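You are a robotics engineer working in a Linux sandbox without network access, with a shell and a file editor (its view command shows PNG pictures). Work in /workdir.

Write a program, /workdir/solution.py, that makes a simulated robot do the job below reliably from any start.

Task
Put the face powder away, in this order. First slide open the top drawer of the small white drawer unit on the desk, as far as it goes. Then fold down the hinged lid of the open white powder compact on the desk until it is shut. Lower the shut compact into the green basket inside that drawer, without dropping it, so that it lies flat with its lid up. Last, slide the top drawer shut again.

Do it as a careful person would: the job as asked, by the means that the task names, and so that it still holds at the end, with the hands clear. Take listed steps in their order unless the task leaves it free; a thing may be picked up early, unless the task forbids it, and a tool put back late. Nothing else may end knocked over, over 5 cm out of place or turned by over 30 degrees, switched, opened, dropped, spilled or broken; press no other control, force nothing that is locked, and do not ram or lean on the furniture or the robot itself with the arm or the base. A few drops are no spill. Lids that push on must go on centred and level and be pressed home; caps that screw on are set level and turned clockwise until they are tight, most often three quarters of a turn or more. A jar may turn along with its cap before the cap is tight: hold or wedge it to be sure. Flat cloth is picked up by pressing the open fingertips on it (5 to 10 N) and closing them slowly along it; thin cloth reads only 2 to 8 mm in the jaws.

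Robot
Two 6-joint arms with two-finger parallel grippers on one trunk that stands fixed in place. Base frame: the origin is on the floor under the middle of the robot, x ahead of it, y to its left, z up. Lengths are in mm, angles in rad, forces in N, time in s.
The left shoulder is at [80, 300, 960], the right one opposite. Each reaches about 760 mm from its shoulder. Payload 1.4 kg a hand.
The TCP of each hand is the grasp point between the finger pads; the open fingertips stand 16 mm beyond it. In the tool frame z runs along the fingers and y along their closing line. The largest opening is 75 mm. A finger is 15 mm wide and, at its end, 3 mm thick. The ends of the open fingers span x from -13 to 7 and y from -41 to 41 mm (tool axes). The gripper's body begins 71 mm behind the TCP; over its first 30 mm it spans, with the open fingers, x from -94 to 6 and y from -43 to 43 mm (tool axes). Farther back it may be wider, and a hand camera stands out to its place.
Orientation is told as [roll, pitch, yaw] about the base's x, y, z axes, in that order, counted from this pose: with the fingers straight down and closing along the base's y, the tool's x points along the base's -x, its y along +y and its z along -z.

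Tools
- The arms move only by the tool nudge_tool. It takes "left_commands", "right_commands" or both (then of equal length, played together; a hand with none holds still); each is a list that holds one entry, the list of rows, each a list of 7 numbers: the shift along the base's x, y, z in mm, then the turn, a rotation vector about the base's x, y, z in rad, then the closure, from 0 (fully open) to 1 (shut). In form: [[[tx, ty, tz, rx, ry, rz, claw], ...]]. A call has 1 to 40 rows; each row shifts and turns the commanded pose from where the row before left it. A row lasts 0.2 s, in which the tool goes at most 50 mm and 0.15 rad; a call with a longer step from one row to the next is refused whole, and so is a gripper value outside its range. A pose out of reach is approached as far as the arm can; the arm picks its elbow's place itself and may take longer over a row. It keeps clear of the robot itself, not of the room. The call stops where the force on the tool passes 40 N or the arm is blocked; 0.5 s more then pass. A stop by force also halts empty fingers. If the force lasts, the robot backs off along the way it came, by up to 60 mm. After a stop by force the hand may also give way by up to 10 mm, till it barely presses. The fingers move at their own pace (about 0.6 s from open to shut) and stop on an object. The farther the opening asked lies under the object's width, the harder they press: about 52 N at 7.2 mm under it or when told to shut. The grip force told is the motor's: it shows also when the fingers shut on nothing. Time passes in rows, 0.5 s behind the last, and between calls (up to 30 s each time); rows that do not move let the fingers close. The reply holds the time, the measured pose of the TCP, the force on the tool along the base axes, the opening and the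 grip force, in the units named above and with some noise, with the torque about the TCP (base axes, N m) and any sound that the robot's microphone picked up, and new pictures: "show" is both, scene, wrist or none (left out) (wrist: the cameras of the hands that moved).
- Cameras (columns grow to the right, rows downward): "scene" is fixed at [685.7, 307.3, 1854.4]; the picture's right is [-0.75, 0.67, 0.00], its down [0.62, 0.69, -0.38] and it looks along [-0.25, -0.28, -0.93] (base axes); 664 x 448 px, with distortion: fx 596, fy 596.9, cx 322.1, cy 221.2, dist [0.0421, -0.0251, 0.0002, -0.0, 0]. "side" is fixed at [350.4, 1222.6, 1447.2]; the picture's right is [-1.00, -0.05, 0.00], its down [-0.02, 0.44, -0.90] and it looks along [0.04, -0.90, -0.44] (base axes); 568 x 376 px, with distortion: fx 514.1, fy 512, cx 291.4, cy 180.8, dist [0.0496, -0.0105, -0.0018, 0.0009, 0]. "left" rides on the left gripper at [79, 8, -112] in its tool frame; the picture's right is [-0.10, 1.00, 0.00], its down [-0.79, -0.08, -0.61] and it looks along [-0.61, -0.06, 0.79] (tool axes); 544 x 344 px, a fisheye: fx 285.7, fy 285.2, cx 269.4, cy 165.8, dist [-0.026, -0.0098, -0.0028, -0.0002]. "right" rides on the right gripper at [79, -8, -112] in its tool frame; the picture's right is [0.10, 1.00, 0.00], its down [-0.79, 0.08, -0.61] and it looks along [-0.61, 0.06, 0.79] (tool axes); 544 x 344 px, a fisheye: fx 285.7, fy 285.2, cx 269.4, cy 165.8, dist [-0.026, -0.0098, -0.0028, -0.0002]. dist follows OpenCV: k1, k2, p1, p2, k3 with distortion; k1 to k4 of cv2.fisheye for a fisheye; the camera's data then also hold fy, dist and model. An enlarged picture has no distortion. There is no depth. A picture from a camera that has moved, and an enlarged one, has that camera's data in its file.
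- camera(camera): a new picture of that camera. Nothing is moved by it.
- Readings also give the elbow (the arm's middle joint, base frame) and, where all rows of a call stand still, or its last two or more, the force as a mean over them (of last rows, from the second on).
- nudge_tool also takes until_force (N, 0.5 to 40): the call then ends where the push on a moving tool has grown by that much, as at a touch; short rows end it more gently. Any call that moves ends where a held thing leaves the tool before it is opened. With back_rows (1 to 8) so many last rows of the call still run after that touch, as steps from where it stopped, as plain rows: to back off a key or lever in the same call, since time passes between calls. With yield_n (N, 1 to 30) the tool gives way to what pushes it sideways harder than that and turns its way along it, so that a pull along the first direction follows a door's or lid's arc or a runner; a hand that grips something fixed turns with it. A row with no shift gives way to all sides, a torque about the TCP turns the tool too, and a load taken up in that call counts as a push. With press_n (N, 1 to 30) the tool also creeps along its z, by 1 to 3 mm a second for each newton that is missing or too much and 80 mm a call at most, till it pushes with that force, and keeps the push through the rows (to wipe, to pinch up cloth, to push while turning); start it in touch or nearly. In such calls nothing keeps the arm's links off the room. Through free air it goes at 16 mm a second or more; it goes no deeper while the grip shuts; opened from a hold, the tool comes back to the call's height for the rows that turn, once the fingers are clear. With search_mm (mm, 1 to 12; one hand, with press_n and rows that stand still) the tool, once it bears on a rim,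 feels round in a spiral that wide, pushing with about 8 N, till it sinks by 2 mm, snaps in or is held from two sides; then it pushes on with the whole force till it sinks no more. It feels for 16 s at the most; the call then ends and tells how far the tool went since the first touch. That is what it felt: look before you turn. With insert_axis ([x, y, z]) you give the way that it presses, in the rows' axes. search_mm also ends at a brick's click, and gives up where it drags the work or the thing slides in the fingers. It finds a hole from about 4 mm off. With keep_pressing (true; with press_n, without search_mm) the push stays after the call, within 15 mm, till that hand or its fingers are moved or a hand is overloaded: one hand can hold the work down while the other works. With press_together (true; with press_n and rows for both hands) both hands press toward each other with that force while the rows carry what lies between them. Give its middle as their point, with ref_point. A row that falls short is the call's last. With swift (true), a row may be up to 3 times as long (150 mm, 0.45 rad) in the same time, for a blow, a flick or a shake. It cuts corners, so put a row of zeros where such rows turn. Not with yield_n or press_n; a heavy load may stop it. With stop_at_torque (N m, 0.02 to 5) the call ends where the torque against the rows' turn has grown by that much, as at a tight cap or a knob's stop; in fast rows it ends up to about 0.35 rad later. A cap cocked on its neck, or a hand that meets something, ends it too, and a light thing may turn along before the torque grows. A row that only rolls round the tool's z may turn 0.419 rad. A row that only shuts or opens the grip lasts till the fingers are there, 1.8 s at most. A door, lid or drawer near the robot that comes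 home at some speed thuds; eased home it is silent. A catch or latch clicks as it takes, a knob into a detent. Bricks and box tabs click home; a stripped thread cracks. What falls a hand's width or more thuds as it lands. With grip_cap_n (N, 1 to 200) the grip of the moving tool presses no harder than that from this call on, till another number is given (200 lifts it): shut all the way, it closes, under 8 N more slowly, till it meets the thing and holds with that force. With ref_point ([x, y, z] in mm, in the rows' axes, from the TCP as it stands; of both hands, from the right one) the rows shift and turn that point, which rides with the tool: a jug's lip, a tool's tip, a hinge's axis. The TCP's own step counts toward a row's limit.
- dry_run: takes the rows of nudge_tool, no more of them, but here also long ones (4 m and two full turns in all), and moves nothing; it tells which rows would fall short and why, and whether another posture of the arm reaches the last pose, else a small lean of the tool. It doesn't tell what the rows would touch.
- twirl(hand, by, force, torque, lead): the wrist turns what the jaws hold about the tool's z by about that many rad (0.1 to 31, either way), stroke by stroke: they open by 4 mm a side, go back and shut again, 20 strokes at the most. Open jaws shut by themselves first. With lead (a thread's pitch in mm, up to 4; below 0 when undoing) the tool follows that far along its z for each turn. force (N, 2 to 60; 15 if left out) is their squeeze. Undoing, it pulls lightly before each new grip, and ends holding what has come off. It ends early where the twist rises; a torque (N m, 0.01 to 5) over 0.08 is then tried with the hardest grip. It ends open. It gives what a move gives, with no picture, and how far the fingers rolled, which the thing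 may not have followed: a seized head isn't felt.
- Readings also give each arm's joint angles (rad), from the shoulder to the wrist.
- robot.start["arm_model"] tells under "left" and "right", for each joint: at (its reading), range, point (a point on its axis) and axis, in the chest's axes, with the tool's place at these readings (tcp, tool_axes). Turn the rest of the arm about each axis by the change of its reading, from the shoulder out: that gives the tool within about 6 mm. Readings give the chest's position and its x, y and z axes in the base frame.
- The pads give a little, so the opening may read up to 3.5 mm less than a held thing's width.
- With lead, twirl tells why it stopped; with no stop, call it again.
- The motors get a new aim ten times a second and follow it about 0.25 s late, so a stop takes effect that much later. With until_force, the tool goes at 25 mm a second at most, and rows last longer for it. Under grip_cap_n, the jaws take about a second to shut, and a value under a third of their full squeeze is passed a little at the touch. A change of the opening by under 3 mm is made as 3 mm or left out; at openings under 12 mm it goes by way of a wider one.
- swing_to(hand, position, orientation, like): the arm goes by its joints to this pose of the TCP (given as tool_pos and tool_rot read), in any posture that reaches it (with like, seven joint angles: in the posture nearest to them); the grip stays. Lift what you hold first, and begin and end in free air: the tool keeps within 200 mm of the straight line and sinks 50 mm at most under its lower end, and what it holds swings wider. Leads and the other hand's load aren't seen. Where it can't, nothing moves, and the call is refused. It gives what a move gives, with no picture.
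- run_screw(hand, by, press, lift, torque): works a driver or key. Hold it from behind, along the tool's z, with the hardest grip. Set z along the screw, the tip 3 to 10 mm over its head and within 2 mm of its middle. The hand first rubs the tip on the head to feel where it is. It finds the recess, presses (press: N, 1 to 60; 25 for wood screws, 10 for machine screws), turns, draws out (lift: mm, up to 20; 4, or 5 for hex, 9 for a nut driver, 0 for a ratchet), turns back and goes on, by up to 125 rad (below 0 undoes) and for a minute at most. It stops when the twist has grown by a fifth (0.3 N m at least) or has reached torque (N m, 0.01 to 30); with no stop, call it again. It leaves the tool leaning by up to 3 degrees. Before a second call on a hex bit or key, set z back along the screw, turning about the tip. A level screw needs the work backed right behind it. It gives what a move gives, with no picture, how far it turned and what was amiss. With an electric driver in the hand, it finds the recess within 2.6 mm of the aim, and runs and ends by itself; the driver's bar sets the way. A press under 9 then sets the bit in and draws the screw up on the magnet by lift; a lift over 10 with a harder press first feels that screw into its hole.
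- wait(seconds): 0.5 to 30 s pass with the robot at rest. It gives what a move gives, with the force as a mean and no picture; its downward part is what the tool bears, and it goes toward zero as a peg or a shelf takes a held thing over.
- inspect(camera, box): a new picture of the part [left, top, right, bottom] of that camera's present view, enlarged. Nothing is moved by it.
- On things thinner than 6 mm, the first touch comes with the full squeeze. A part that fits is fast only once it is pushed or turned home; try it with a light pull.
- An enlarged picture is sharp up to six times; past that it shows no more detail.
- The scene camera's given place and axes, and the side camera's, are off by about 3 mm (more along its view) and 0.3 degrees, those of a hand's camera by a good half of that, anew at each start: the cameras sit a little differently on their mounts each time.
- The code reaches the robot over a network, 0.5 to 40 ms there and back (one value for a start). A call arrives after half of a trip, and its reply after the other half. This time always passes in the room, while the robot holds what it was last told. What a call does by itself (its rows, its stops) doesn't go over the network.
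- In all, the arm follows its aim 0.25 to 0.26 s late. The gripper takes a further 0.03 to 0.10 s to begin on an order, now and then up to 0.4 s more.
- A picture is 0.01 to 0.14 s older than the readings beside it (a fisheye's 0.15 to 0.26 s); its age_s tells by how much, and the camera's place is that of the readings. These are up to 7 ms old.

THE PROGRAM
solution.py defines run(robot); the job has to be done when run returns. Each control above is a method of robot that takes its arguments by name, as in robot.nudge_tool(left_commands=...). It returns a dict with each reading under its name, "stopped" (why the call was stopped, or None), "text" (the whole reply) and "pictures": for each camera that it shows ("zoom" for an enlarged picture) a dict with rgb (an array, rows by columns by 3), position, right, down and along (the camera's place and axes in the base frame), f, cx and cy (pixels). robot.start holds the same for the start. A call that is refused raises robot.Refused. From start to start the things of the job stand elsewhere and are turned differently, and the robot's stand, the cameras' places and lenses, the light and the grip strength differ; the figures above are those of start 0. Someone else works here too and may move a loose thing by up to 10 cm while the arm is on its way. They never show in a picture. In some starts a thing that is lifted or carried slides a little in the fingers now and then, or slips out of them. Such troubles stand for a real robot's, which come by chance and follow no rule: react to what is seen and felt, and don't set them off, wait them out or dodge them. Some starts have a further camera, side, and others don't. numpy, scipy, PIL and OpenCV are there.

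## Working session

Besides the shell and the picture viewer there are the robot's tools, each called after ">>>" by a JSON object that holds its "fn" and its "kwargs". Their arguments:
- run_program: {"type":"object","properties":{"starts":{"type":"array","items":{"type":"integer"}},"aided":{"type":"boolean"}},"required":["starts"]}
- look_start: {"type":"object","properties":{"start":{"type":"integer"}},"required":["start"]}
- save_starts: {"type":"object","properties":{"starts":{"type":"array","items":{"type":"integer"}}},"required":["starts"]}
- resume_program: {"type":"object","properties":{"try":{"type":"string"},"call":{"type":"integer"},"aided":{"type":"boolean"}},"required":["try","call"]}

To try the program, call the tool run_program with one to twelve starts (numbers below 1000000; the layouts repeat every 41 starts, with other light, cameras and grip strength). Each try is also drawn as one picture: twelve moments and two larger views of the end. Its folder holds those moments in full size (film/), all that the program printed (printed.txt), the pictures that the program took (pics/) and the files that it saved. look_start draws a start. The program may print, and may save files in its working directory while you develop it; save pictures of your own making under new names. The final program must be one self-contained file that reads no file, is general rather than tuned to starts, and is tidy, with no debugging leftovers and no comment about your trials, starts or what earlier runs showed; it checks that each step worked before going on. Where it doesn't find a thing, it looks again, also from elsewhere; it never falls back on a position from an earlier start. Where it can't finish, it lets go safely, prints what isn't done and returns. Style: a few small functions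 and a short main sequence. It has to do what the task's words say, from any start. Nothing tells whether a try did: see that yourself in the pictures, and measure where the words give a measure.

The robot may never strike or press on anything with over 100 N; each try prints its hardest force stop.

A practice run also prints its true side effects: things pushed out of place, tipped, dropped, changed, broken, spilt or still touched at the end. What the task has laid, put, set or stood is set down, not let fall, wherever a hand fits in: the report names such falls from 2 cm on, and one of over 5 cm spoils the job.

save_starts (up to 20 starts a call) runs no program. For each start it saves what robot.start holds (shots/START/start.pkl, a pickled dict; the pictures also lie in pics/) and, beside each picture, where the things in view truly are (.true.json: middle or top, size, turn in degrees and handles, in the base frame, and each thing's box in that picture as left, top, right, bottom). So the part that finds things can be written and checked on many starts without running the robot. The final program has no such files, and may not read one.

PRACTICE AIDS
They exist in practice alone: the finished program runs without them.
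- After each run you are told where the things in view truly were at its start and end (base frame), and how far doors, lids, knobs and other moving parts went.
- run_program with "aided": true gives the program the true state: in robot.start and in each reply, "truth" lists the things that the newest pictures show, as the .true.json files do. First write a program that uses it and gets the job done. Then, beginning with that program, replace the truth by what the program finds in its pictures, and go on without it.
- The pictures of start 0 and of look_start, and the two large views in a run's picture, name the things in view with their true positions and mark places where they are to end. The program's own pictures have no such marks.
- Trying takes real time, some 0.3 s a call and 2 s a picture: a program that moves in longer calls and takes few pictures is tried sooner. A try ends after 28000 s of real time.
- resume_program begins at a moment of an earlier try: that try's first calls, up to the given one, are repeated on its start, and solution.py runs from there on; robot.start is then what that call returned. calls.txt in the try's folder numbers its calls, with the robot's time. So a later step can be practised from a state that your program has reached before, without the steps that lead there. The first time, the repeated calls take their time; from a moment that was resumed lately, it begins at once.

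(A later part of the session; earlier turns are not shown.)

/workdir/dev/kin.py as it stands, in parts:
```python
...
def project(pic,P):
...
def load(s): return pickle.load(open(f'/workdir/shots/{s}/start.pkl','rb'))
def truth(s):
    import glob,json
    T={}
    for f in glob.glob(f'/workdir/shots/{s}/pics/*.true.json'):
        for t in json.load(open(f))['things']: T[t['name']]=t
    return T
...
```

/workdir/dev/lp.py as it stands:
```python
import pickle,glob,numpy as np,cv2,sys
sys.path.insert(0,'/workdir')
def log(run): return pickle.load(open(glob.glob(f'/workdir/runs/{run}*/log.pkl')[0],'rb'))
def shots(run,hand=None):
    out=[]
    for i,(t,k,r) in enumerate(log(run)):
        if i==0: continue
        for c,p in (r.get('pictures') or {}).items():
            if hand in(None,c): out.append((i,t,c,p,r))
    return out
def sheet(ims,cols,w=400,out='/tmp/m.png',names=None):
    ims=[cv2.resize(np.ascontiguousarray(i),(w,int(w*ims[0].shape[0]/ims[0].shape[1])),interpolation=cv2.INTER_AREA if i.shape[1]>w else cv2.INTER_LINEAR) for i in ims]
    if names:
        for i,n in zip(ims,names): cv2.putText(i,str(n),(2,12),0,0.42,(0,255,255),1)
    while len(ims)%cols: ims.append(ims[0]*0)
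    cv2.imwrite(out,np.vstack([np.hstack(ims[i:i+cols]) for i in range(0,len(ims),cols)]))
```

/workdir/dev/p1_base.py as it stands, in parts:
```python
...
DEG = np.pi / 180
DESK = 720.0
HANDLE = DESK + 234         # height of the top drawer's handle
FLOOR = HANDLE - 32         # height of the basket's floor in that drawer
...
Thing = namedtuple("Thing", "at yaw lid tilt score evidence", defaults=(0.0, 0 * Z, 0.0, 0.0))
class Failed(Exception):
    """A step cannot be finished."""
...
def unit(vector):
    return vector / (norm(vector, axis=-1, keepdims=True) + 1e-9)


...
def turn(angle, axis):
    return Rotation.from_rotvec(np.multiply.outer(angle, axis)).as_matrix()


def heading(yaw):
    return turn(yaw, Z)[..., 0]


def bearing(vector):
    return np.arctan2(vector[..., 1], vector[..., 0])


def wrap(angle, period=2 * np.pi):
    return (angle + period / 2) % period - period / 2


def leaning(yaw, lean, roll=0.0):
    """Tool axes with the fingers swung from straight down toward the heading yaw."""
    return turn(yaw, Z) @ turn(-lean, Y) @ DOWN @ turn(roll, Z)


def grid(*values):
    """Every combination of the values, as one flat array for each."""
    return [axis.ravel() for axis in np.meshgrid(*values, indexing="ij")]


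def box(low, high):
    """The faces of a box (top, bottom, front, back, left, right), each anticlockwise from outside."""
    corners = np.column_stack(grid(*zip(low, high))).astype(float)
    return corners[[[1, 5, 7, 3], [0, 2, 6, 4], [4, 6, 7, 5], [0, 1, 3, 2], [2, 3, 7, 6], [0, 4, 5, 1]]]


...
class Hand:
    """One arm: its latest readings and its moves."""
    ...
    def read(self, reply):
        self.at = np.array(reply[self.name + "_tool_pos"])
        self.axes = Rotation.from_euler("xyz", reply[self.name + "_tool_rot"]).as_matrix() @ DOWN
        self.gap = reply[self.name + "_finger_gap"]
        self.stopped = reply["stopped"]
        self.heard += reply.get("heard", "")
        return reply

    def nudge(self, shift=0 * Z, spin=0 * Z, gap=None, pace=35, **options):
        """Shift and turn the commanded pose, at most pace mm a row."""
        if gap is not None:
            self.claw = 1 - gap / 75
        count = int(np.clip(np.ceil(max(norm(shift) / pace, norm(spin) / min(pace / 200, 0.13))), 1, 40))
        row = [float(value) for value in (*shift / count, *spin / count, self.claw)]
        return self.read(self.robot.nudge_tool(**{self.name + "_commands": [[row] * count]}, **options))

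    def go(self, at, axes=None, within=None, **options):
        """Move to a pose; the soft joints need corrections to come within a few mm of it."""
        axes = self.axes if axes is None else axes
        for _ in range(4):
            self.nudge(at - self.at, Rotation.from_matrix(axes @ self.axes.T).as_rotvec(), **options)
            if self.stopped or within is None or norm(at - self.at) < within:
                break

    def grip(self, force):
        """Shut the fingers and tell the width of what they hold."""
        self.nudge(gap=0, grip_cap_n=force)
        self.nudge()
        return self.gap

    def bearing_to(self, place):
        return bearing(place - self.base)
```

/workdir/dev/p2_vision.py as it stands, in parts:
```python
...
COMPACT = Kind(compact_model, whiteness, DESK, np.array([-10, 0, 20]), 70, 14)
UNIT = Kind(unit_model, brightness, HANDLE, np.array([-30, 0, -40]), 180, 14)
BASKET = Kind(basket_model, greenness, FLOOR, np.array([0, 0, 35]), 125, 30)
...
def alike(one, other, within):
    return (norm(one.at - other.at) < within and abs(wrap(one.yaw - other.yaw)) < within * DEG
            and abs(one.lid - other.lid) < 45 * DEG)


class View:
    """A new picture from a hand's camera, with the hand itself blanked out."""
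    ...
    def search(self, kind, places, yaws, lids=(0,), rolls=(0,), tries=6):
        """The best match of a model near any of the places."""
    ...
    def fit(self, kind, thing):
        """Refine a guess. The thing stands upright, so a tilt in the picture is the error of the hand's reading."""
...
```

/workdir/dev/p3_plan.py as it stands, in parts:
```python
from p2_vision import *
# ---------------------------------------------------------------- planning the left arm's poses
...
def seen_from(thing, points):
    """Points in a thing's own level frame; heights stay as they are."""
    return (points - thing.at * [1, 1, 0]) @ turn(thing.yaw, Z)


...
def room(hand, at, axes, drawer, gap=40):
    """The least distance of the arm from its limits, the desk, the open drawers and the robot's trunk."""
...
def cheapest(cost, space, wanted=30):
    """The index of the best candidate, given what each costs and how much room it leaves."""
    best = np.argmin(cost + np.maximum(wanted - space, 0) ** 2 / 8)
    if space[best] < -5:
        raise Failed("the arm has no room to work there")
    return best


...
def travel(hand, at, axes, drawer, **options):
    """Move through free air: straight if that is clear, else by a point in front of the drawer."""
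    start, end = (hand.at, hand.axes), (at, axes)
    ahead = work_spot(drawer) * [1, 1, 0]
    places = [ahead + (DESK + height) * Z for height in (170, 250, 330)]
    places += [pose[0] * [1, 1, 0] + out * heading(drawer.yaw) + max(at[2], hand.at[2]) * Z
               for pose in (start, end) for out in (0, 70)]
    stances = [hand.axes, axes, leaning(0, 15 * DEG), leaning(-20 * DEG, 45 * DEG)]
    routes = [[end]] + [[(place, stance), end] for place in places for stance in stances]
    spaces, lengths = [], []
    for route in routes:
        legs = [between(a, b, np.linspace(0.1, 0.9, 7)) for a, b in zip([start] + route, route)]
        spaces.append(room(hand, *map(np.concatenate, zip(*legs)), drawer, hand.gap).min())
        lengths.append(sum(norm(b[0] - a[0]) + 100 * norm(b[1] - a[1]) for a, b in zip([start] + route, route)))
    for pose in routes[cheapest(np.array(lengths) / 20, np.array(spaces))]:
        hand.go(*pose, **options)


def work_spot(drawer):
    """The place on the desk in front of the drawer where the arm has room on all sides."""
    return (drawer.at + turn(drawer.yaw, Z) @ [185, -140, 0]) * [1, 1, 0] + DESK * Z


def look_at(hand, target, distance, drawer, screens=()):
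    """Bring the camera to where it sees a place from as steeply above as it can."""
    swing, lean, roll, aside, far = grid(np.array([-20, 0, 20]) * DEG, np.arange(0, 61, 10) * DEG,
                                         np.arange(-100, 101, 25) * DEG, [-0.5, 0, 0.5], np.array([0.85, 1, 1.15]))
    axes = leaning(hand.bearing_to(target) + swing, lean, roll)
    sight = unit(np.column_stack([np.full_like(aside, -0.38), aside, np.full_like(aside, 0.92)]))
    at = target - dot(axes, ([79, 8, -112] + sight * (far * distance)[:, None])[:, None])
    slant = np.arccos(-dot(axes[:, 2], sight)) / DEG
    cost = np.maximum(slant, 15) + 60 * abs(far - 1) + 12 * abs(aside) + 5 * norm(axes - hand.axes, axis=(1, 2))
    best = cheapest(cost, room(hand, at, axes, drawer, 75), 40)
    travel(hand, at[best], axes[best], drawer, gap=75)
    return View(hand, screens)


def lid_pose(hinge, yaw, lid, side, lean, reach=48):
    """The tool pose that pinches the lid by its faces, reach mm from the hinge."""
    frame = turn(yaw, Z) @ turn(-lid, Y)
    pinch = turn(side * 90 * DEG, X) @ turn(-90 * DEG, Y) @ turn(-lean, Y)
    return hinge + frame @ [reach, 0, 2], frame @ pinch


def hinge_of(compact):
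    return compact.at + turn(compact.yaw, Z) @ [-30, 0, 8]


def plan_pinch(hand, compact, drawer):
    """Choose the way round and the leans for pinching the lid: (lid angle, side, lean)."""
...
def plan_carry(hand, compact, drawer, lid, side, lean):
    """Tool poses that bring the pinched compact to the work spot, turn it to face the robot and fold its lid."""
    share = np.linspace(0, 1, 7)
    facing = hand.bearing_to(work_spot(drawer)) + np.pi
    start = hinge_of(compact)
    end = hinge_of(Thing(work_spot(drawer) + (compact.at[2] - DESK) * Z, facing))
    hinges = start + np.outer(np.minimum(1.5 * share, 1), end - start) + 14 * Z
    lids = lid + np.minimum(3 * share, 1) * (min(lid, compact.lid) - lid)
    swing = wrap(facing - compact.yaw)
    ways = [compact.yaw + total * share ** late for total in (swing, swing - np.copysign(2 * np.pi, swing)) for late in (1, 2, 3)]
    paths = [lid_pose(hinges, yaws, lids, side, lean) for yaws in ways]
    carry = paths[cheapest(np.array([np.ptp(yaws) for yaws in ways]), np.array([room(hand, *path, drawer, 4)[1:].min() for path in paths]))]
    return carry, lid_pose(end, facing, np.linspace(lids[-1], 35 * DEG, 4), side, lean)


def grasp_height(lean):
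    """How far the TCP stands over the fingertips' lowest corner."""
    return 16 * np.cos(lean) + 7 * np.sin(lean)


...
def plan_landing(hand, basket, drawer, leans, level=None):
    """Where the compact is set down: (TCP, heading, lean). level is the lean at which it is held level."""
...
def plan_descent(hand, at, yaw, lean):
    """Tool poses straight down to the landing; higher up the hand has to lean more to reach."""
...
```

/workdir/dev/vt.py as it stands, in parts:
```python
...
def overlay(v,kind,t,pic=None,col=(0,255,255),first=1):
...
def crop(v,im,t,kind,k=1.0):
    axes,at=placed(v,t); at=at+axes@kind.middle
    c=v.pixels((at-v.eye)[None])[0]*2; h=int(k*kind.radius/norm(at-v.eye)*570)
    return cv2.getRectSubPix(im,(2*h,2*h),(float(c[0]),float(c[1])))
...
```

```bash
cd /workdir; cat > /tmp/w.py <<'E'
import sys,glob,json; sys.path.insert(0,'/workdir/dev')
from vt import *
from kin import load,truth,project
out=heading(135*DEG); ims=[];names=[];seen={}
for s in range(30):
    T=truth(s); h=np.array(T['face drawer']['handles'][0])+320*out
    key=tuple(h[:2].round())
    if seen.get(key,0)>=2: continue
    seen[key]=seen.get(key,0)+1
    S=load(s); p=S['pictures']['left']
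    X_,Y_=np.meshgrid(np.arange(250,700,1.5),np.arange(560,60,-1.5))
    uv=project(p,np.c_[X_.ravel(),Y_.ravel(),np.full(X_.size,776.)]).reshape(*X_.shape,2).astype(np.float32)
    im=cv2.remap(p['rgb'][...,::-1].copy(),uv,None,cv2.INTER_LINEAR)
    px=lambda P:(int((P[0]-250)/1.5),int((560-P[1])/1.5))
    D=Thing(h,135*DEG); a=np.arange(-30,60,.5)*DEG; P=np.array([60,300,720])+390*heading(a); P=P[np.argmin(abs(seen_from(D,P)[:,0]-165))] if 0 else P[np.argmin(abs(((P-h)@out)-165))]
    cv2.circle(im,px(P),int(45/1.5),(0,255,0),1); cv2.circle(im,px(h),3,(0,0,255),-1)
    ims.append(im); names.append(f'{s} {h[:2]} {P[:2]}')
o=np.argsort([n.split('[')[1] for n in names]); sheet([ims[i] for i in o],6,290,names=[names[i] for i in o])
E
python3 /tmp/w.py
```

```text
(no output)
```

View /tmp/m.png

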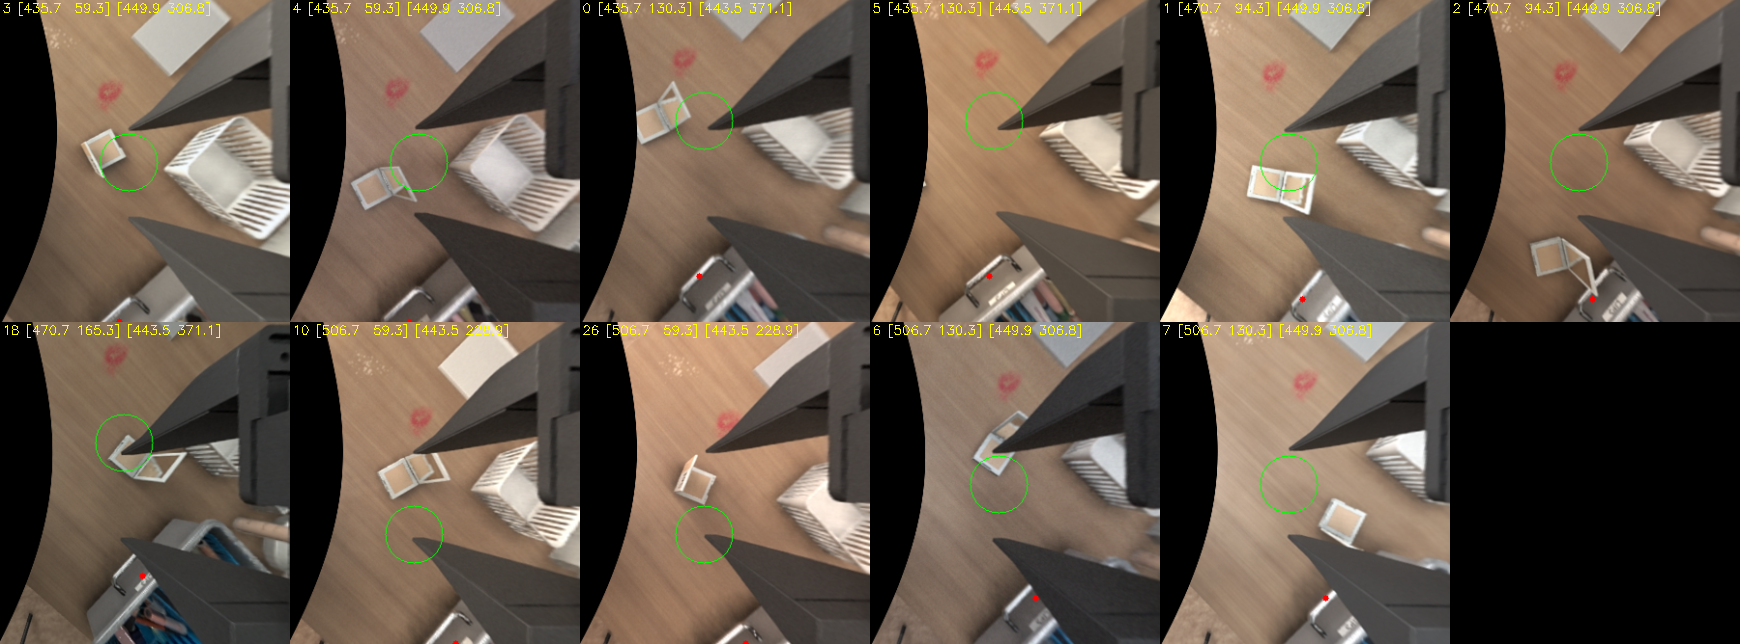

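```bash
cd /workdir; python3 - <<'E'
s=open('dev/p3_plan.py').read()
a=s.index('def work_spot'); b=s.index('def look_at')
s=s[:a]+'''def work_spot(hand, drawer):
    """The place on the desk in front of the open drawer where the arm has room on all sides."""
    arc = hand.base * [1, 1, 0] + 365 * heading(np.arange(-45, 46) * DEG) + DESK * Z
    return arc[np.argmin(abs(seen_from(drawer, arc)[:, 0] - 175))]


'''+s[b:]
s=s.replace('work_spot(drawer)','work_spot(hand, drawer)').replace('35 * DEG, 4)','40 * DEG, 4)')
open('dev/p3_plan.py','w').write(s)
E
cat > dev/p4_task.py <<'E'
from p3_plan import *
# ---------------------------------------------------------------- the drawer (right hand)

def facing_drawer(yaw):
    """Level fingers, one over the other, turned so that the camera looks squarely at a front that faces yaw."""
    return leaning(yaw - 147 * DEG, 90 * DEG, 90 * DEG)


def find_handle(hand):
    """Find the shut top drawer, looking from one place after another."""
    for x, y, yaw in ((470, -20, 135), (450, -120, 135), (500, 60, 135), (470, -20, 160), (500, 40, 110)):
        hand.go(np.array([x, y, HANDLE + 25]), facing_drawer(yaw * DEG), gap=75)
        view = View(hand)
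        ahead, aside = grid(np.arange(230, 480, 45), [-70, 0, 70])
        places = view.eye * [1, 1, 0] - np.column_stack([ahead, aside, 0 * ahead]) @ turn(yaw * DEG, Z).T + HANDLE * Z
        found = view.search(UNIT, places, (yaw + np.array([-10, 10])) * DEG, rolls=np.array([-6, 0, 6]) * DEG)
        if found.score > 0.62 and found.evidence > 350:
            hand.go(found.at + 110 * heading(found.yaw), facing_drawer(found.yaw))
            found = View(hand).fit(UNIT, found)
            if found.score > 0.6:
                return found
    raise Failed("the drawer unit was not found")


def take_handle(hand, handle, axes):
    """Put the fingers over and under the bar and shut them; reach farther if they meet nothing."""
    out = heading(handle.yaw)
    hand.go(handle.at + 40 * out, axes, within=4, gap=50)
    for depth in (5, 20, 45, 70):
        hand.go(handle.at - depth * out, axes, within=7, pace=10)
        aim = hand.at
        if 3 < hand.grip(200) < 13:
            return aim
        hand.nudge(gap=50)
    raise Failed("the fingers did not get hold of the handle")


def slide(hand, aim, way, length):
    """Slide the held drawer till it stands at its stop, let go, and tell where the handle is."""
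    start, lag, stuck = hand.at, 0.0, 0.0
    while stuck < 30 and hand.gap > 3:
        before, went = hand.at, norm(hand.at - start)
        if went > 60:
            way = unit((hand.at - start) * [1, 1, 0])
        step = np.clip(length - 25 - went - lag, 12, 60)
        shift = hand.at + way * (lag + step) - aim
        hand.nudge(shift, pace=max(step / 5, 4))
        if hand.stopped:
            aim, lag = hand.at, 0.0
            break
        moved = (hand.at - before) @ way
        aim, lag = aim + shift, lag + step - moved
        stuck = stuck + step - moved if moved < step / 3 and went > 60 else 0.0
    hand.nudge(hand.at + way * min(lag, 8) - aim, pace=10)
    end = hand.at
    hand.nudge(gap=50)
    return end, way


def open_drawer(hand):
    """Pull the top drawer out to its stop. Tells the handle's place when shut and when open."""
    shut = find_handle(hand)
    axes = turn(1, shut.tilt) @ facing_drawer(shut.yaw)
    handle = shut
    for _ in range(3):
        aim = take_handle(hand, handle, axes)
        if handle is shut:
            shut = shut._replace(at=hand.at)
        end, way = slide(hand, aim, heading(handle.yaw), TRAVEL - norm(hand.at - shut.at))
        handle = shut._replace(at=end, yaw=bearing(way))
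        hand.go(end + 55 * way, axes, pace=15)
        if norm(end - shut.at) > TRAVEL - 15:
            return shut, handle
    raise Failed("the drawer does not come out all the way")


def shut_drawer(hand, shut, handle):
    """Push the drawer home."""
    axes = turn(1, shut.tilt) @ facing_drawer(shut.yaw)
    for pose in way_clear(handle)[::-1]:
        hand.go(*pose, gap=50)
    hand.go(handle.at + 55 * heading(handle.yaw), axes)
    for _ in range(3):
        aim = take_handle(hand, handle, axes)
        end = slide(hand, aim, -heading(handle.yaw), norm(hand.at - shut.at))[0]
        handle = handle._replace(at=end)
        hand.go(end + 110 * heading(handle.yaw), axes, pace=20)
        if (end - shut.at) @ heading(handle.yaw) < 8:
            return
    raise Failed("the drawer does not go home")


def way_clear(handle):
    """Poses that lead the right hand from the open drawer's handle out of the left hand's way."""
    return [(handle.at + 55 * heading(handle.yaw) + 110 * Z, leaning(10 * DEG, 60 * DEG, 60 * DEG)),
            (np.array([320, -360, HANDLE + 80]), leaning(0, 20 * DEG))]


# ---------------------------------------------------------------- the compact (left hand)

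def find_compact(hand, drawer, near):
    """Search the desk for the compact, from near on, till a close look shows it plainly."""
    aims = [near] + [work_spot(hand, drawer) + [x, y, 0] for x, y in ((-70, -60), (60, 70), (-60, 90), (70, -70), (-90, -170))]
    while aims:
        aim = aims.pop(0)
        x, y = grid(np.arange(-140, 141, 70), np.arange(-210, 211, 70))
        places = aim * [1, 1, 0] + np.column_stack([x, y, DESK + 0 * x])
        view = look_at(hand, aim, 320, drawer)
        for _ in range(2):
            found = view.search(COMPACT, places[seen_from(drawer, places)[:, 0] > -20],
                                np.arange(0, 360, 20) * DEG, np.array([0, 45, 100]) * DEG)
            if found.evidence < 200:
                break
            if norm(found.at - aim) < 50 and found.score > 0.8 and found.evidence > 300:
                return found
            aim, places = found.at, found.at[None]
            view = look_at(hand, aim, 290, drawer)
    raise Failed("the compact was not found")


def close_in(hand, compact, pose, offsets, **options):
    """Go to pose(compact) by way of the offsets, looking at each. Tells None, with the hand raised, if it has moved."""
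    for offset in offsets:
        at, axes = pose(compact)
        hand.go(at + offset, turn(1, compact.tilt) @ axes, within=3, pace=15, **options)
        seen = View(hand).fit(COMPACT, compact)
        if seen.score < 0.7 or not alike(seen, compact, 25 if offset.any() else 9):
            hand.go(hand.at + offsets[0] - offset + 10 * Z, pace=15)
            return None
        compact = seen
    return compact


def holds(hand, compact, force, least, most):
    """Shut the fingers on the compact and see that they have it as planned."""
    if least < hand.grip(force) < most:
        seen = View(hand).fit(COMPACT, compact)
        return seen.score > 0.65 and alike(seen, compact, 14)
    return False


def fold_lid(hand, compact, drawer):
    """Pinch the lid, bring the compact to the work spot and fold the lid most of the way down."""
    lid, side, lean = plan_pinch(hand, compact, drawer)

    def pose(compact):
        return lid_pose(hinge_of(compact), compact.yaw, compact.lid, 1, 0)[0], lid_pose(0, compact.yaw, lid, side, lean)[1]

    at, axes = pose(compact)
    travel(hand, at - 55 * axes[:, 2], axes, drawer)
    compact = close_in(hand, compact, pose, [-55 * axes[:, 2], 0 * Z], gap=45)
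    if not compact:
        return at
    pinched = compact._replace(lid=min(lid, compact.lid))
    pinched = pinched._replace(at=pinched.at + 48 * (np.cos(compact.lid) - np.cos(pinched.lid)) * heading(compact.yaw))
    if holds(hand, pinched, 20, 1, 7):
        carry, fold = plan_carry(hand, pinched, drawer, lid, side, lean)
        for at, axes in list(zip(*carry)) + list(zip(*fold))[:4 if abs(lean) < 20 * DEG else 1]:
            hand.go(at, axes, pace=18)
            if hand.stopped or hand.gap < 1:
                break
    hand.nudge(gap=16)
    hand.go(hand.at - 50 * hand.axes[:, 2], pace=15)
    hand.go(hand.at + 30 * Z)
    return at * [1, 1, 0] + DESK * Z


def press_lid(hand, compact, drawer):
    """Press the lid home with the shut fingertips. Tells whether its catch took."""
    yaw, lean = grid(hand.bearing_to(compact.at) + np.arange(-60, 61, 15) * DEG, np.array([12, 20, 30]) * DEG)

    def spot(compact, reach):
        return hinge_of(compact) + turn(compact.yaw, Z) @ [reach, 0, 21]

    space = room(hand, np.tile(spot(compact, 48), (len(yaw), 1)), leaning(yaw, lean), drawer)
    best = cheapest((lean + 0.2 * abs(wrap(yaw - compact.yaw - np.pi))) / DEG, space)
    axes = leaning(yaw[best], lean[best])
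    travel(hand, spot(compact, 36) + 75 * Z, axes, drawer)
    compact = close_in(hand, compact, lambda seen: (spot(seen, 36), axes), [75 * Z], gap=75)
    if not compact:
        return False
    hand.go(spot(compact, 48 - 20 * np.sin(compact.lid)) + (10 + 55 * np.sin(compact.lid)) * Z, within=3, gap=0, grip_cap_n=40)
    hand.heard, pressed = "", 0
    hand.go(spot(compact, 48), pace=6)
    while "click" not in hand.heard and pressed < 90 and not hand.stopped:
        hand.nudge(-10 * Z, pace=5)
        pressed += 10
    hand.nudge((0 if hand.stopped else pressed) * Z + 60 * Z, pace=20)
    return "click" in hand.heard or abs(hand.at[2] - compact.at[2]) < 0


def pick_up(hand, compact, drawer, lean):
    """Take the shut compact by two of its sides, with the hand leaning as it will in the basket."""
    quarter = np.arange(4) * 90 * DEG

    def pose(compact, quarter):
        yaw = compact.yaw + quarter
        return compact.at - 7 * heading(yaw) + grasp_height(lean) * Z, leaning(yaw, lean)

    quarter = quarter[cheapest(abs(wrap(compact.yaw + quarter - hand.bearing_to(compact.at))) / DEG / 5,
                               room(hand, *pose(compact, quarter), drawer, 75), 20)]
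    at, axes = pose(compact, quarter)
    travel(hand, at + 65 * Z, axes, drawer, gap=75)
    compact = close_in(hand, compact, lambda seen: pose(seen, quarter), [65 * Z, 22 * Z, 0 * Z])
    if not compact:
        return None
    hand.nudge((pose(compact, quarter)[0][2] - hand.at[2] - 4) * Z, pace=4)
    held = holds(hand, compact, 30, 54, 63)
    hand.nudge(gap=0 if held else 75)
    hand.go(hand.at + 55 * Z, pace=12)
    return compact if held and hand.gap > 50 else None


# ---------------------------------------------------------------- the basket (left hand)

def front_wall(drawer):
    """Pieces of the open drawer's front, a little oversize, to blank out in pictures."""
    return [box((-38, y, HANDLE - 40), (-18, y + 50, HANDLE + 38)).reshape(-1, 3) @ turn(drawer.yaw, Z).T
            + drawer.at * [1, 1, 0] for y in range(-150, 150, 50)]


def find_basket(hand, drawer):
    """Look down into the open drawer till the green basket shows plainly."""
    x, y = grid([-230, -165, -100], [-60, 0, 60])
    places = np.column_stack([x, y, FLOOR + 0 * x]) @ turn(drawer.yaw, Z).T + drawer.at * [1, 1, 0]
    aim = places[4] + 35 * heading(drawer.yaw) + 30 * Z
    for attempt in range(4):
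        view = look_at(hand, aim, 270 + 25 * attempt, drawer)
        found = view.search(BASKET, places, np.arange(0, 180, 15) * DEG)
        if found.score > 0.8:
            return found, view
        aim = (found.at if found.score > 0.5 else places[2 * attempt]) + 30 * Z
    raise Failed("the green basket was not found")


def lay_down(hand, basket, drawer, lean, tilt):
    """Carry the held compact over the basket, lower it to the floor and let go. Tells whether it got there."""
    at, yaw, landing_lean, _ = plan_landing(hand, basket, drawer, np.array([lean]))
    path = plan_descent(hand, at, yaw, landing_lean)
    travel(hand, *path[0], drawer, pace=25)
    if hand.gap < 50:
        return False
    held = box((-30, -30, -5), (45, 30, 16)).reshape(-1, 3) @ (hand.axes @ leaning(0, lean).T).T + hand.at - grasp_height(lean) * Z
    seen = View(hand, front_wall(drawer) + [held]).fit(BASKET, basket._replace(tilt=tilt))
    if seen.score > 0.7:
        basket = seen
    at, yaw, landing_lean, _ = plan_landing(hand, basket, drawer, lean + np.arange(-6, 7, 3) * DEG, lean)
    path = plan_descent(hand, at, yaw, landing_lean)
    for pose in path:
        hand.go(*pose, within=4, pace=10)
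    hand.nudge(-8 * Z, pace=4)
    landed = hand.gap > 50
    hand.nudge(gap=68)
    hand.nudge(8 * Z)
    for pose in path[-2::-1]:
        hand.go(*pose, pace=12)
    return landed


def shut_and_stow(hand, drawer, done):
    basket = find_basket(hand, drawer)[0]
    near, latched = work_spot(hand, drawer) - 30 * (X + Y), False
    for _ in range(12):
        compact = find_compact(hand, drawer, near)
        near = compact.at
        if compact.lid > 55 * DEG:
            near, latched = fold_lid(hand, compact, drawer), False
        elif compact.lid > 12 * DEG or not latched:
            latched = press_lid(hand, compact, drawer)
        else:
            lean = plan_landing(hand, basket, drawer, np.arange(21, 43, 3) * DEG)[2]
            held = pick_up(hand, compact, drawer, lean)
            if held and lay_down(hand, basket, drawer, lean, held.tilt):
                basket, view = find_basket(hand, drawer)
                return
    raise Failed("the compact could not be put away")


def run(robot):
    left, right = Hand(robot, "left"), Hand(robot, "right")
    aside = np.array([290, 480, HANDLE + 50]), leaning(20 * DEG, 10 * DEG)
    try:
        left.go(*aside)
        right.go(np.array([400, -250, HANDLE + 55]), leaning(5 * DEG, 40 * DEG, 20 * DEG))
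        shut, drawer = open_drawer(right)
        for pose in way_clear(drawer):
            right.go(*pose)
        shut_and_stow(left, drawer, [])
        travel(left, *aside, drawer)
        shut_drawer(right, shut, drawer)
    except (Failed, robot.Refused) as error:
        print("Not done:", error)
E
sed -i 's/^FLOOR = .*/&\nTRAVEL = 320                # how far that drawer comes out/' dev/p1_base.py
cat > dev/wrap.py <<'E'
import pickle, numpy as np, sys, time, traceback
np.set_printoptions(precision=1,suppress=True,linewidth=170)
class Logged:
    def __init__(s,robot):
        s.r=robot; s.start=robot.start; s.Refused=robot.Refused; s.log=[('start',{},robot.start)]; s.truth={}; s.n=0; s.lines=[]; s.fits=[]
        s.note(robot.start)
    def note(s,r):
        for t in r.get('truth',[]): s.truth[t['name']]=t
    def brief(s,r):
        T={t['name']:t for t in r.get('truth',[])}; o=''
        if 'face drawer' in T: o+=f" D{T['face drawer']['now']:.0f}"
        c=T.get('setting powder compact')
        if c: o+=f" C{[int(v) for v in c['centre']]} y{(c['yaw']+90)%360-180:.0f} t{c['tilt']}"
        c=T.get('setting powder compact lid')
        if c: o+=f" L{c['now']:.0f}"
        c=T.get('green basket')
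        if c: o+=f" B{[int(v) for v in c['centre'][:2]]} y{c['yaw']:.0f}"
        return o.replace(', ',',')
    def __getattr__(s,name):
        def call(**k):
            f=sys._getframe(1); names=[]
            while f and f.f_code.co_name!='run': names.append(f.f_code.co_name); f=f.f_back
            tag='/'.join([n for n in names[::-1] if n not in('nudge','__init__','go','shut_and_stow')][-2:])
            r=getattr(s.r,name)(**k); s.n+=1
            s.log.append((tag,k,r)); s.note(r)
            line=f"{s.n:3d} {tag}"
            for h in('left','right'):
                if h+'_commands' in k:
                    d=np.sum(k[h+'_commands'][0],0)
                    line+=f" t{r['clock']:.0f} d{d[:3].round().astype(int).tolist()} p{np.round(r[h+'_tool_pos']).astype(int).tolist()} F{np.round(r[h+'_force']).astype(int).tolist()} g{r[h+'_finger_gap']:.0f}".replace(', ',',')
            ex=[f'!{a}: {str(v)[:50]}' for a,v in r.items() if not any(w in a for w in ('_tool_','_force','_torque','_gap','_joint','_elbow','chest','allow','truth','pictures','text','clock','stopped','taken',' force'))]
            s.lines.append(' '.join([line,('!'+r['stopped'][:110] if r['stopped'] else ''),*ex,s.brief(r) if r.get('pictures') else '']))
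            return r
        return call
    def watch(s,View,kinds):
        depth=[0]
        for m in('fit','search'):
            def wrapped(v,kind,*a,_f=getattr(View,m),_m=m,**k):
                depth[0]+=1
                try: t=_f(v,kind,*a,**k)
                finally: depth[0]-=1
                if not depth[0]:
                    name=[n for n,x in kinds.items() if x.model is kind.model][0]
                    s.fits.append((s.n,name,tuple(t),np.packbits(v.known>0)))
                    s.lines.append(f"      = {_m} {name} {t.at.round().astype(int).tolist()} y{(np.degrees(t.yaw)+180)%360-180:.0f} L{np.degrees(t.lid):.0f} tilt{np.degrees(t.tilt[:2])} s{t.score:.2f} e{t.evidence:.0f}".replace(', ',','))
                return t
            setattr(View,m,wrapped)
    def dump(s):
        pickle.dump([(t,k,{a:b for a,b in r.items() if a!='text'}) for t,k,r in s.log],open('log.pkl','wb'))
        pickle.dump(s.fits,open('fits.pkl','wb'))
        open('trace.txt','w').write('\n'.join(s.lines)+'\n')
E
cat > dev/build.py <<'E'
import sys,re
src=''
for f in('p1_base','p2_vision','p3_plan','p4_task'):
    t=re.sub(r'^from p\d_\w+ import \*\n','\n\n',open(f'/workdir/dev/{f}.py').read()); src+=t
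if 'final' not in sys.argv:
    src+='''

_run = run
def run(robot):
    import sys; sys.path.insert(0, '/workdir/dev')
    from wrap import Logged
    robot = Logged(robot); robot.watch(View, dict(COMPACT=COMPACT, UNIT=UNIT, BASKET=BASKET))
    try: _run(robot)
    finally: robot.dump()
'''
open('/workdir/solution.py','w').write(src); compile(src,'s','exec'); print(len(src.splitlines()),'lines')
E
python3 dev/build.py
```

```text
802 lines
```

>>> {"fn": "run_program", "kwargs": {"starts": [3], "aided": true}}

```text
start 3: the program ran to its end; ended at 162 s after 110 calls; force stops 0; side effects: face basket was pushed out of place; picture: runs/011_start3/film.png
truly, at the start (base frame, mm): face drawer middle [815.0, -320.0, 939.0], slid to 0.0 (shut 0.0, open 320.0); setting powder compact lid middle [395.0, 313.0, 758.0], turned to 100.0 degrees (shut 0.0, open 125.0); setting powder compact middle [428.0, 332.0, 724.0], turned 120.0 degrees; green basket middle [713.0, -268.0, 948.0], turned -45.0 degrees; champagne-cased red lipstick middle [571.0, -210.0, 772.0], turned -144.0 degrees; lilac-cased currant lipstick middle [570.0, -212.0, 752.0], turned -136.0 degrees; champagne-cased red lipstick cap middle [594.0, -240.0, 771.0], turned -144.0 degrees; clear-capped coral lipstick cap middle [552.0, -172.0, 756.0], turned 49.0 degrees; clear-capped coral lipstick bullet middle [552.0, -172.0, 757.0], slid to 33.0 (shut -1.0, open 34.0); navy-cased mocha lipstick cap middle [480.0, -128.0, 740.0], turned -152.0 degrees; clear-capped coral lipstick sleeve middle [567.0, -184.0, 759.0], turned to 810.0 degrees (shut 0.0, open 810.0); clear-capped coral lipstick middle [580.0, -195.0, 761.0], turned 49.0 degrees; lilac-cased currant lipstick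 cap middle [596.0, -239.0, 752.0], turned -136.0 degrees; pink-cased rose lipstick cap middle [434.0, -85.0, 760.0], turned -141.0 degrees; navy-cased mocha lipstick middle [465.0, -98.0, 740.0], turned -152.0 degrees; red liquid lipstick middle [590.0, -181.0, 754.0], turned -137.0 degrees
truly, at the end (base frame, mm): face drawer middle [589.0, -94.0, 939.0], slid to 320.0 (shut 0.0, open 320.0); setting powder compact lid middle [552.0, 11.0, 932.0], turned to -0.0 degrees (shut 0.0, open 125.0); setting powder compact middle [552.0, 11.0, 926.0], turned -134.0 degrees; green basket middle [558.0, 8.0, 948.0], turned -45.0 degrees; blush compact lid middle [667.0, -88.0, 930.0], turned to -0.0 degrees (shut 0.0, open 125.0); blush compact middle [667.0, -88.0, 924.0], turned -135.0 degrees; contour palette lid middle [598.0, -199.0, 930.0], turned to -0.0 degrees (shut 0.0, open 125.0); contour palette middle [598.0, -199.0, 924.0], turned -135.0 degrees; foundation pump middle [709.0, 104.0, 826.0], slid to -0.0 (shut 0.0, open 5.0); mirror head middle [834.0, 54.0, 930.0], turned to 10.0 degrees (shut -10.0, open 60.0); lip balm tube middle [527.0, -3.0, 762.0], turned -142.0 degrees; orange liquid lipstick cap middle [586.0, 22.0, 762.0], turned 28.0 degrees; pale pink lip gloss middle [546.0, 23.0, 759.0], turned -141.0 degrees; peach shimmer lip gloss middle [594.0, 59.0, 764.0], turned -138.0 degrees; lip balm tube cap middle [550.0, -32.0, 763.0], turned -142.0 degrees; yellow lip oil middle [564.0, 27.0, 755.0], turned -145.0 degrees
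truly, parts that move: face drawer slides from 0 (shut) to 320 (open) mm: 0 at the start, 0 to 320 on the way, 320 at the end; setting powder compact lid turns from 0 (shut) to 125 (open) degrees: 100 at the start, -0 to 100 on the way, -0 at the end; clear-capped coral lipstick bullet slides from -1 (shut) to 34 (open) mm: 33 at the start, 33 to 33 on the way, 33 at the end; clear-capped coral lipstick sleeve turns from 0 (shut) to 810 (open) degrees: 810 at the start, 810 to 810 on the way, 810 at the end; clear-capped dusky pink lipstick sleeve turns from 0 (shut) to 540 (open) degrees: 270 at the start, 270 to 270 on the way, 270 at the end; clear-capped dusky pink lipstick bullet slides from -1 (shut) to 23 (open) mm: 11 at the start, 11 to 11 on the way, 11 at the end; lip drawer slides from 0 (shut) to 320 (open) mm: 320 at the start, 320 to 320 on the way, 320 at the end; blush compact lid turns from 0 (shut) to 125 (open) degrees: -0 at the start, -0 to -0 on the way, -0 at the end
Not done: the green basket was not found
```

```bash
cd /workdir; cat runs/011_start3/trace.txt | cut -c1-190
cat > dev/fits.py <<'E'
import sys; sys.path.insert(0,'/workdir/dev')
from vt import *
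import p2_vision
def fitsheet(runs,names=None,calls=None,cols=5,w=360,cropk=None):
    ims=[];nm=[]
    for run in runs:
        L=log(run); F=pickle.load(open(glob.glob(f'/workdir/runs/{run}*/fits.pkl')[0],'rb'))
        for n,name,t,kn in F:
            if (names and name not in names) or (calls and n not in calls): continue
            r=L[n][2]; v=view(r,list(r['pictures'])[0]); v.known=np.unpackbits(kn)[:v.known.size].reshape(v.known.shape).astype(np.float32)
            t=Thing(*t); K=getattr(p2_vision,name); im=overlay(v,K,t if t.score>0 else None)
            ims.append(crop(v,im,t,K,cropk) if cropk and t.score>0 else im); nm.append(f'{run[-2:]} {n} {t.score:.2f}')
    sheet(ims,cols,w,names=nm)
if __name__=='__main__':
    a=sys.argv
    fitsheet(a[1].split(','),a[2].split(',') if len(a)>2 and a[2]!='-' else None,[int(x) for x in a[3].split(',')] if len(a)>3 and a[3]!='-' else None,int(a[4]) if len(a)>4 else 5,int(a[5]) if len(a)>5 else 360)
E
python3 dev/fits.py 011_start3 COMPACT,BASKET
```

```text
  1  t2 d[-108,183,117] p[289,482,1000] F[-2,-2,-4] g75  
  2  t4 d[1,50,123] p[401,-250,1008] F[1,-1,-1] g75  
  3 open_drawer/find_handle t7 d[69,230,-30] p[468,-22,980] F[-3,-4,3] g75  
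  4 open_drawer/find_handle t8 d[0,0,0] p[468,-21,980] F[-2,-3,2] g75   D0 C[428,332,724] y30 t0 L100 B[713,-268] y-45
      = search UNIT [646,-157,960] y130 L-0 tilt[ 5.9 -3.8] s0.80 e1043
  5 open_drawer/find_handle t10 d[108,-52,-20] p[574,-73,966] F[-4,-2,1] g75  
  6 open_drawer/find_handle t11 d[0,0,0] p[574,-73,966] F[-4,-1,2] g75   D0 C[428,332,724] y30 t0 L100 B[713,-268] y-45
      = fit UNIT [647,-164,971] y134 L-0 tilt[ 7.1 -3. ] s0.78 e828
  7 open_drawer/take_handle t12 d[46,-62,5] p[619,-134,971] F[-2,0,0] g50  
  8 open_drawer/take_handle t14 d[32,-34,0] p[652,-168,971] F[-6,-1,2] g50  
  9 take_handle/grip t15 d[0,0,0] p[652,-167,972] F[-4,-1,3] g9  
 10 take_handle/grip t16 d[0,0,0] p[652,-167,972] F[-5,-1,3] g9  
 11 open_drawer/slide t17 d[-41,44,0] p[619,-133,972] F[7,-1,0] g9  
 12 open_drawer/slide t19 d[-41,44,0] p[580,-93,971] F[6,-2,0] g9  
 13 open_drawer/slide t21 d[-43,42,-1] p[537,-51,970] F[5,-2,1] g9  
 14 open_drawer/slide t22 d[-43,42,-1] p[495,-10,969] F[4,-2,3] g9  
 15 open_drawer/slide t24 d[-40,38,-1] p[454,30,968] F[3,-4,4] g9  
 16 open_drawer/slide t26 d[-9,8,-1] p[446,38,968] F[4,-4,4] g9  
 17 open_drawer/slide t27 d[-9,8,0] p[437,47,968] F[3,-3,3] g9  
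 18 open_drawer/slide t28 d[-9,8,0] p[429,55,968] F[2,-5,4] g9  
 19 open_drawer/slide t30 d[-9,8,0] p[422,62,968] F[2,-6,4] g9  
 20 open_drawer/slide t31 d[-9,8,0] p[421,63,968] F[6,-7,4] g9  
 21 open_drawer/slide t32 d[-8,9,0] p[420,64,968] F[9,-8,2] g9  
 22 open_drawer/slide t34 d[-8,9,0] p[419,65,968] F[12,-10,3] g9  
 23 open_drawer/slide t35 d[30,-29,0] p[422,62,968] F[4,5,-1] g9  
 24 open_drawer/slide t36 d[0,0,0] p[418,68,961] F[0,2,-1] g50  
 25 open_drawer t38 d[-34,33,8] p[382,103,972] F[-1,-4,2] g50  
 26  t40 d[1,-2,107] p[382,101,1078] F[-2,-3,-3] g50  
 27  t43 d[-62,-461,-44] p[321,-359,1030] F[1,1,0] g50  
 28 look_at/travel t47 d[229,-504,123] p[519,-21,1129] F[-8,6,-6] g75  
 29 find_basket/look_at t48 d[0,0,0] p[519,-22,1130] F[1,0,2] g75   D320 C[428,332,724] y30 t0 L100 B[556,6] y-45
      = search BASKET [546,-2,936] y135 L0 tilt[ 1.4 -1.6] s0.94 e1627
 30 look_at/travel t52 d[-73,279,-201] p[448,256,929] F[1,-1,2] g75  
 31 find_compact/look_at t52 d[0,0,0] p[448,256,929] F[0,-1,3] g75   D320 C[428,332,724] y30 t0 L100 B[556,6] y-45
      = search COMPACT [433,332,721] y28 L102 tilt[ 0.9 -0. ] s0.96 e435
 32 look_at/travel t56 d[41,66,-27] p[486,322,898] F[1,-1,1] g75  
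 33 find_compact/look_at t57 d[0,0,0] p[486,322,898] F[-3,-2,1] g75   D320 C[428,332,724] y30 t0 L100 B[556,6] y-45
      = search COMPACT [437,344,722] y29 L106 tilt[-2.6  2.5] s0.94 e625
 34 fold_lid/travel t62 d[-97,-4,-68] p[390,318,827] F[5,-1,-1] g75  
 35 fold_lid/close_in t63 d[-1,0,3] p[385,318,828] F[0,-1,-4] g45  
 36 fold_lid/close_in t64 d[4,0,2] p[392,318,832] F[-2,-2,-1] g45  
 37 fold_lid/close_in t65 d[-3,0,-2] p[390,318,832] F[-1,0,0] g45  
 38 fold_lid/close_in t65 d[0,0,0] p[390,318,833] F[-2,0,-1] g45   D320 C[428,332,724] y30 t0 L100 B[556,6] y-45
      = fit COMPACT [431,333,726] y26 L101 tilt[-1.2  0.8] s0.96 e693
 39 fold_lid/close_in t67 d[4,-3,-52] p[397,314,784] F[0,0,2] g45  
 40 fold_lid/close_in t68 d[-3,1,-4] p[394,315,779] F[1,1,3] g45  
 41 fold_lid/close_in t68 d[0,0,0] p[394,315,779] F[1,0,1] g45   D320 C[428,332,724] y30 t0 L100 B[556,6] y-45
      = fit COMPACT [432,331,725] y26 L104 tilt[-2.1  2.4] s0.96 e684
 42 holds/grip t72 d[0,0,0] p[392,316,778] F[-1,0,1] g3  
 43 holds/grip t72 d[0,0,0] p[392,316,778] F[0,2,1] g3  
 44 fold_lid/holds t73 d[0,0,0] p[392,316,778] F[0,1,2] g3   D320 C[428,331,724] y28 t0 L99 B[556,6] y-45
      = fit COMPACT [430,329,724] y26 L101 tilt[-0.9  1. ] s0.98 e525
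 45 fold_lid t74 d[1,-4,16] p[388,312,788] F[2,0,-5] g3  
 46 fold_lid t76 d[20,-5,6] p[412,307,799] F[-4,1,1] g3  
 47 fold_lid t78 d[14,-2,-6] p[426,304,794] F[-6,1,0] g3  
 48 fold_lid t79 d[18,0,0] p[445,306,794] F[-6,0,1] g3  
 49 fold_lid t81 d[17,0,0] p[462,307,794] F[-8,-2,1] g3  
 50 fold_lid t82 d[2,3,0] p[463,309,790] F[-6,-1,0] g3  
 51 fold_lid t84 d[2,5,3] p[464,314,790] F[6,1,-2] g3  
 52 fold_lid t85 d[1,0,-10] p[464,315,782] F[-1,0,0] g3  
 53 fold_lid t86 d[-16,-2,-2] p[449,313,780] F[5,0,-1] g3  
 54 fold_lid t87 d[-17,0,-4] p[434,314,776] F[2,0,-2] g3  
 55 fold_lid t89 d[-15,-1,-11] p[421,313,771] F[0,-1,5] g3  
 56 fold_lid t90 d[0,0,0] p[421,312,770] F[0,0,0] g16  
 57 fold_lid t91 d[-39,-2,31] p[382,311,798] F[2,0,-6] g16  
 58 fold_lid t92 d[0,0,30] p[381,311,829] F[3,0,-4] g16  
 59 look_at/travel t94 d[97,0,100] p[474,313,929] F[-6,-1,-2] g75  
 60 find_compact/look_at t94 d[0,0,0] p[474,313,929] F[-3,0,0] g75   D320 C[429,316,724] y-176 t0 L45 B[556,6] y-45
      = search COMPACT [434,318,724] y-177 L43 tilt[0.2 0.8] s0.97 e647
 61 press_lid/travel t101 d[-46,5,-101] p[431,315,832] F[-6,0,1] g75  
 62 press_lid/close_in t101 d[-3,2,-4] p[430,317,829] F[-1,0,2] g75  
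 63 press_lid/close_in t102 d[0,0,0] p[430,317,829] F[-2,0,1] g75   D320 C[429,316,724] y-176 t0 L45 B[556,6] y-45
      = fit COMPACT [431,319,723] y-177 L43 tilt[-0.3  0.3] s0.95 e642
 64 press_lid t104 d[-4,1,-29] p[424,318,797] F[-4,0,1] g33  
 65 press_lid t104 d[2,1,3] p[424,319,797] F[-4,-2,1] g6  
 66 press_lid t105 d[2,-1,3] p[426,319,798] F[1,0,-1] g0  
 67 press_lid t107 d[-13,-1,-45] p[417,318,761] F[0,0,3] g0  
 68 press_lid t108 d[0,0,-10] p[416,318,752] F[0,0,4] g0  
 69 press_lid t109 d[0,0,-10] p[416,318,751] F[-4,-1,10] g0  
 70 press_lid t110 d[0,0,-10] p[415,318,747] F[-6,-1,16] g0  !heard: click 
 71 press_lid t112 d[0,0,90] p[412,318,810] F[1,0,-3] g0  
 72 look_at/travel t113 d[-20,-10,98] p[393,311,908] F[-5,-1,-2] g74  
 73 find_compact/look_at t114 d[0,0,0] p[394,310,909] F[-2,0,-1] g74   D320 C[429,316,724] y-176 t0 L-0 B[556,6] y-45
      = search COMPACT [421,307,717] y-177 L2 tilt[ 2.5 -3.4] s0.97 e509
 74 pick_up/travel t119 d[20,-3,-110] p[419,305,808] F[2,0,3] g74  
 75 pick_up/close_in t119 d[-5,2,-9] p[412,306,797] F[1,1,3] g74  
 76 pick_up/close_in t120 d[0,0,0] p[412,306,797] F[1,0,2] g74   D320 C[429,316,724] y-176 t0 L-0 B[556,6] y-45
      = fit COMPACT [428,316,722] y-177 L0 tilt[ 1.4 -1.4] s0.98 e556
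 77 pick_up/close_in t121 d[9,9,-36] p[416,316,761] F[-3,-1,2] g74  
 78 pick_up/close_in t122 d[5,-1,0] p[422,316,761] F[-4,0,2] g74  
 79 pick_up/close_in t123 d[0,0,0] p[422,316,761] F[-2,-1,2] g74   D320 C[429,316,724] y-176 t0 L-0 B[556,6] y-45
      = fit COMPACT [427,318,722] y-177 L0 tilt[ 1.  -1.4] s0.98 e568
 80 pick_up/close_in t124 d[-2,1,-21] p[424,317,742] F[-1,0,3] g74  
 81 pick_up/close_in t125 d[-4,1,-2] p[420,318,740] F[-3,-1,2] g74  
 82 pick_up/close_in t125 d[0,0,0] p[420,318,740] F[0,0,2] g74   D320 C[429,316,724] y-176 t0 L-0 B[556,6] y-45
      = fit COMPACT [426,318,723] y-177 L-0 tilt[ 0.8 -1.3] s0.98 e499
 83 pick_up t126 d[0,0,-4] p[420,318,738] F[-5,0,7] g74  
 84 holds/grip t128 d[0,0,0] p[422,318,738] F[-4,0,4] g60  
 85 holds/grip t128 d[0,0,0] p[422,318,738] F[-3,0,5] g60  
 86 pick_up/holds t129 d[0,0,0] p[422,318,738] F[-4,-1,5] g60   D320 C[429,317,724] y-176 t0 L-0 B[556,6] y-45
      = fit COMPACT [426,319,723] y-176 L-0 tilt[ 1.4 -1.3] s0.98 e455
 87 pick_up t130 d[0,0,0] p[422,318,738] F[-3,0,6] g60  
 88 pick_up t132 d[0,0,55] p[413,318,780] F[-1,-1,-4] g60  
 89 lay_down/travel t134 d[0,0,253] p[416,316,1039] F[-5,-2,-5] g60  
 90 lay_down/travel t138 d[119,-315,-6] p[536,3,1036] F[-11,8,-6] g60  
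 91 lay_down t138 d[0,0,0] p[536,3,1036] F[-6,5,-4] g60   D320 C[543,0,1020] y139 t9 L0 B[556,6] y-45
      = fit BASKET [553,7,929] y134 L0 tilt[-1.3 -1.7] s0.92 e633
 92 lay_down t139 d[6,9,-10] p[542,11,1026] F[-6,3,-2] g60  
 93 lay_down t141 d[0,0,-35] p[541,12,992] F[4,-2,1] g60  
 94 lay_down t142 d[1,-1,-25] p[543,11,967] F[-2,1,-1] g60  
 95 lay_down t143 d[-1,0,-21] p[544,11,944] F[11,-4,4] g59  
 96 lay_down t144 d[0,0,-8] p[545,10,943] F[7,-3,5] g59  
 97 lay_down t145 d[0,0,0] p[545,11,944] F[0,0,0] g68  
 98 lay_down t146 d[0,0,8] p[545,10,944] F[7,-4,3] g68  
 99 lay_down t147 d[-3,1,22] p[540,12,970] F[-10,6,-3] g68  
100 lay_down t148 d[1,0,22] p[540,11,977] F[10,-5,3] g68  
101 lay_down t150 d[2,1,49] p[542,11,1028] F[7,-4,4] g68  
102 look_at/travel t152 d[-90,5,82] p[453,16,1113] F[5,-6,4] g75  
103 look_at/travel t153 d[48,-49,-2] p[500,-30,1117] F[-7,9,-6] g75  
104 find_basket/look_at t154 d[0,0,0] p[500,-31,1117] F[-4,5,-5] g75   D320 C[552,11,926] y136 t0 L-0 B[558,8] y-45
      = search BASKET [546,17,934] y134 L0 tilt[-3.9 -3.2] s0.70 e449
105 look_at/travel t156 d[29,58,28] p[529,26,1138] F[1,-1,0] g75  
106 find_basket/look_at t157 d[0,0,0] p[529,27,1138] F[3,-2,1] g75   D320 C[552,11,926] y136 t0 L-0 B[558,8] y-45
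      = search BASKET [550,18,935] y134 L0 tilt[-2.5 -2.9] s0.74 e710
107 look_at/travel t158 d[0,10,31] p[526,38,1179] F[-9,5,-8] g75  
108 find_basket/look_at t159 d[0,0,0] p[526,38,1179] F[-5,2,-4] g75   D320 C[552,11,926] y136 t0 L-0 B[558,8] y-45
      = search BASKET [549,24,936] y134 L0 tilt[-3.2 -2.9] s0.72 e616
109 look_at/travel t161 d[6,-5,-33] p[532,32,1145] F[-5,4,-5] g75  
110 find_basket/look_at t162 d[0,0,0] p[532,33,1145] F[-3,2,-2] g75   D320 C[552,11,926] y136 t0 L-0 B[558,8] y-45
      = search BASKET [548,18,934] y134 L0 tilt[-2.6 -3.1] s0.75 e718
```

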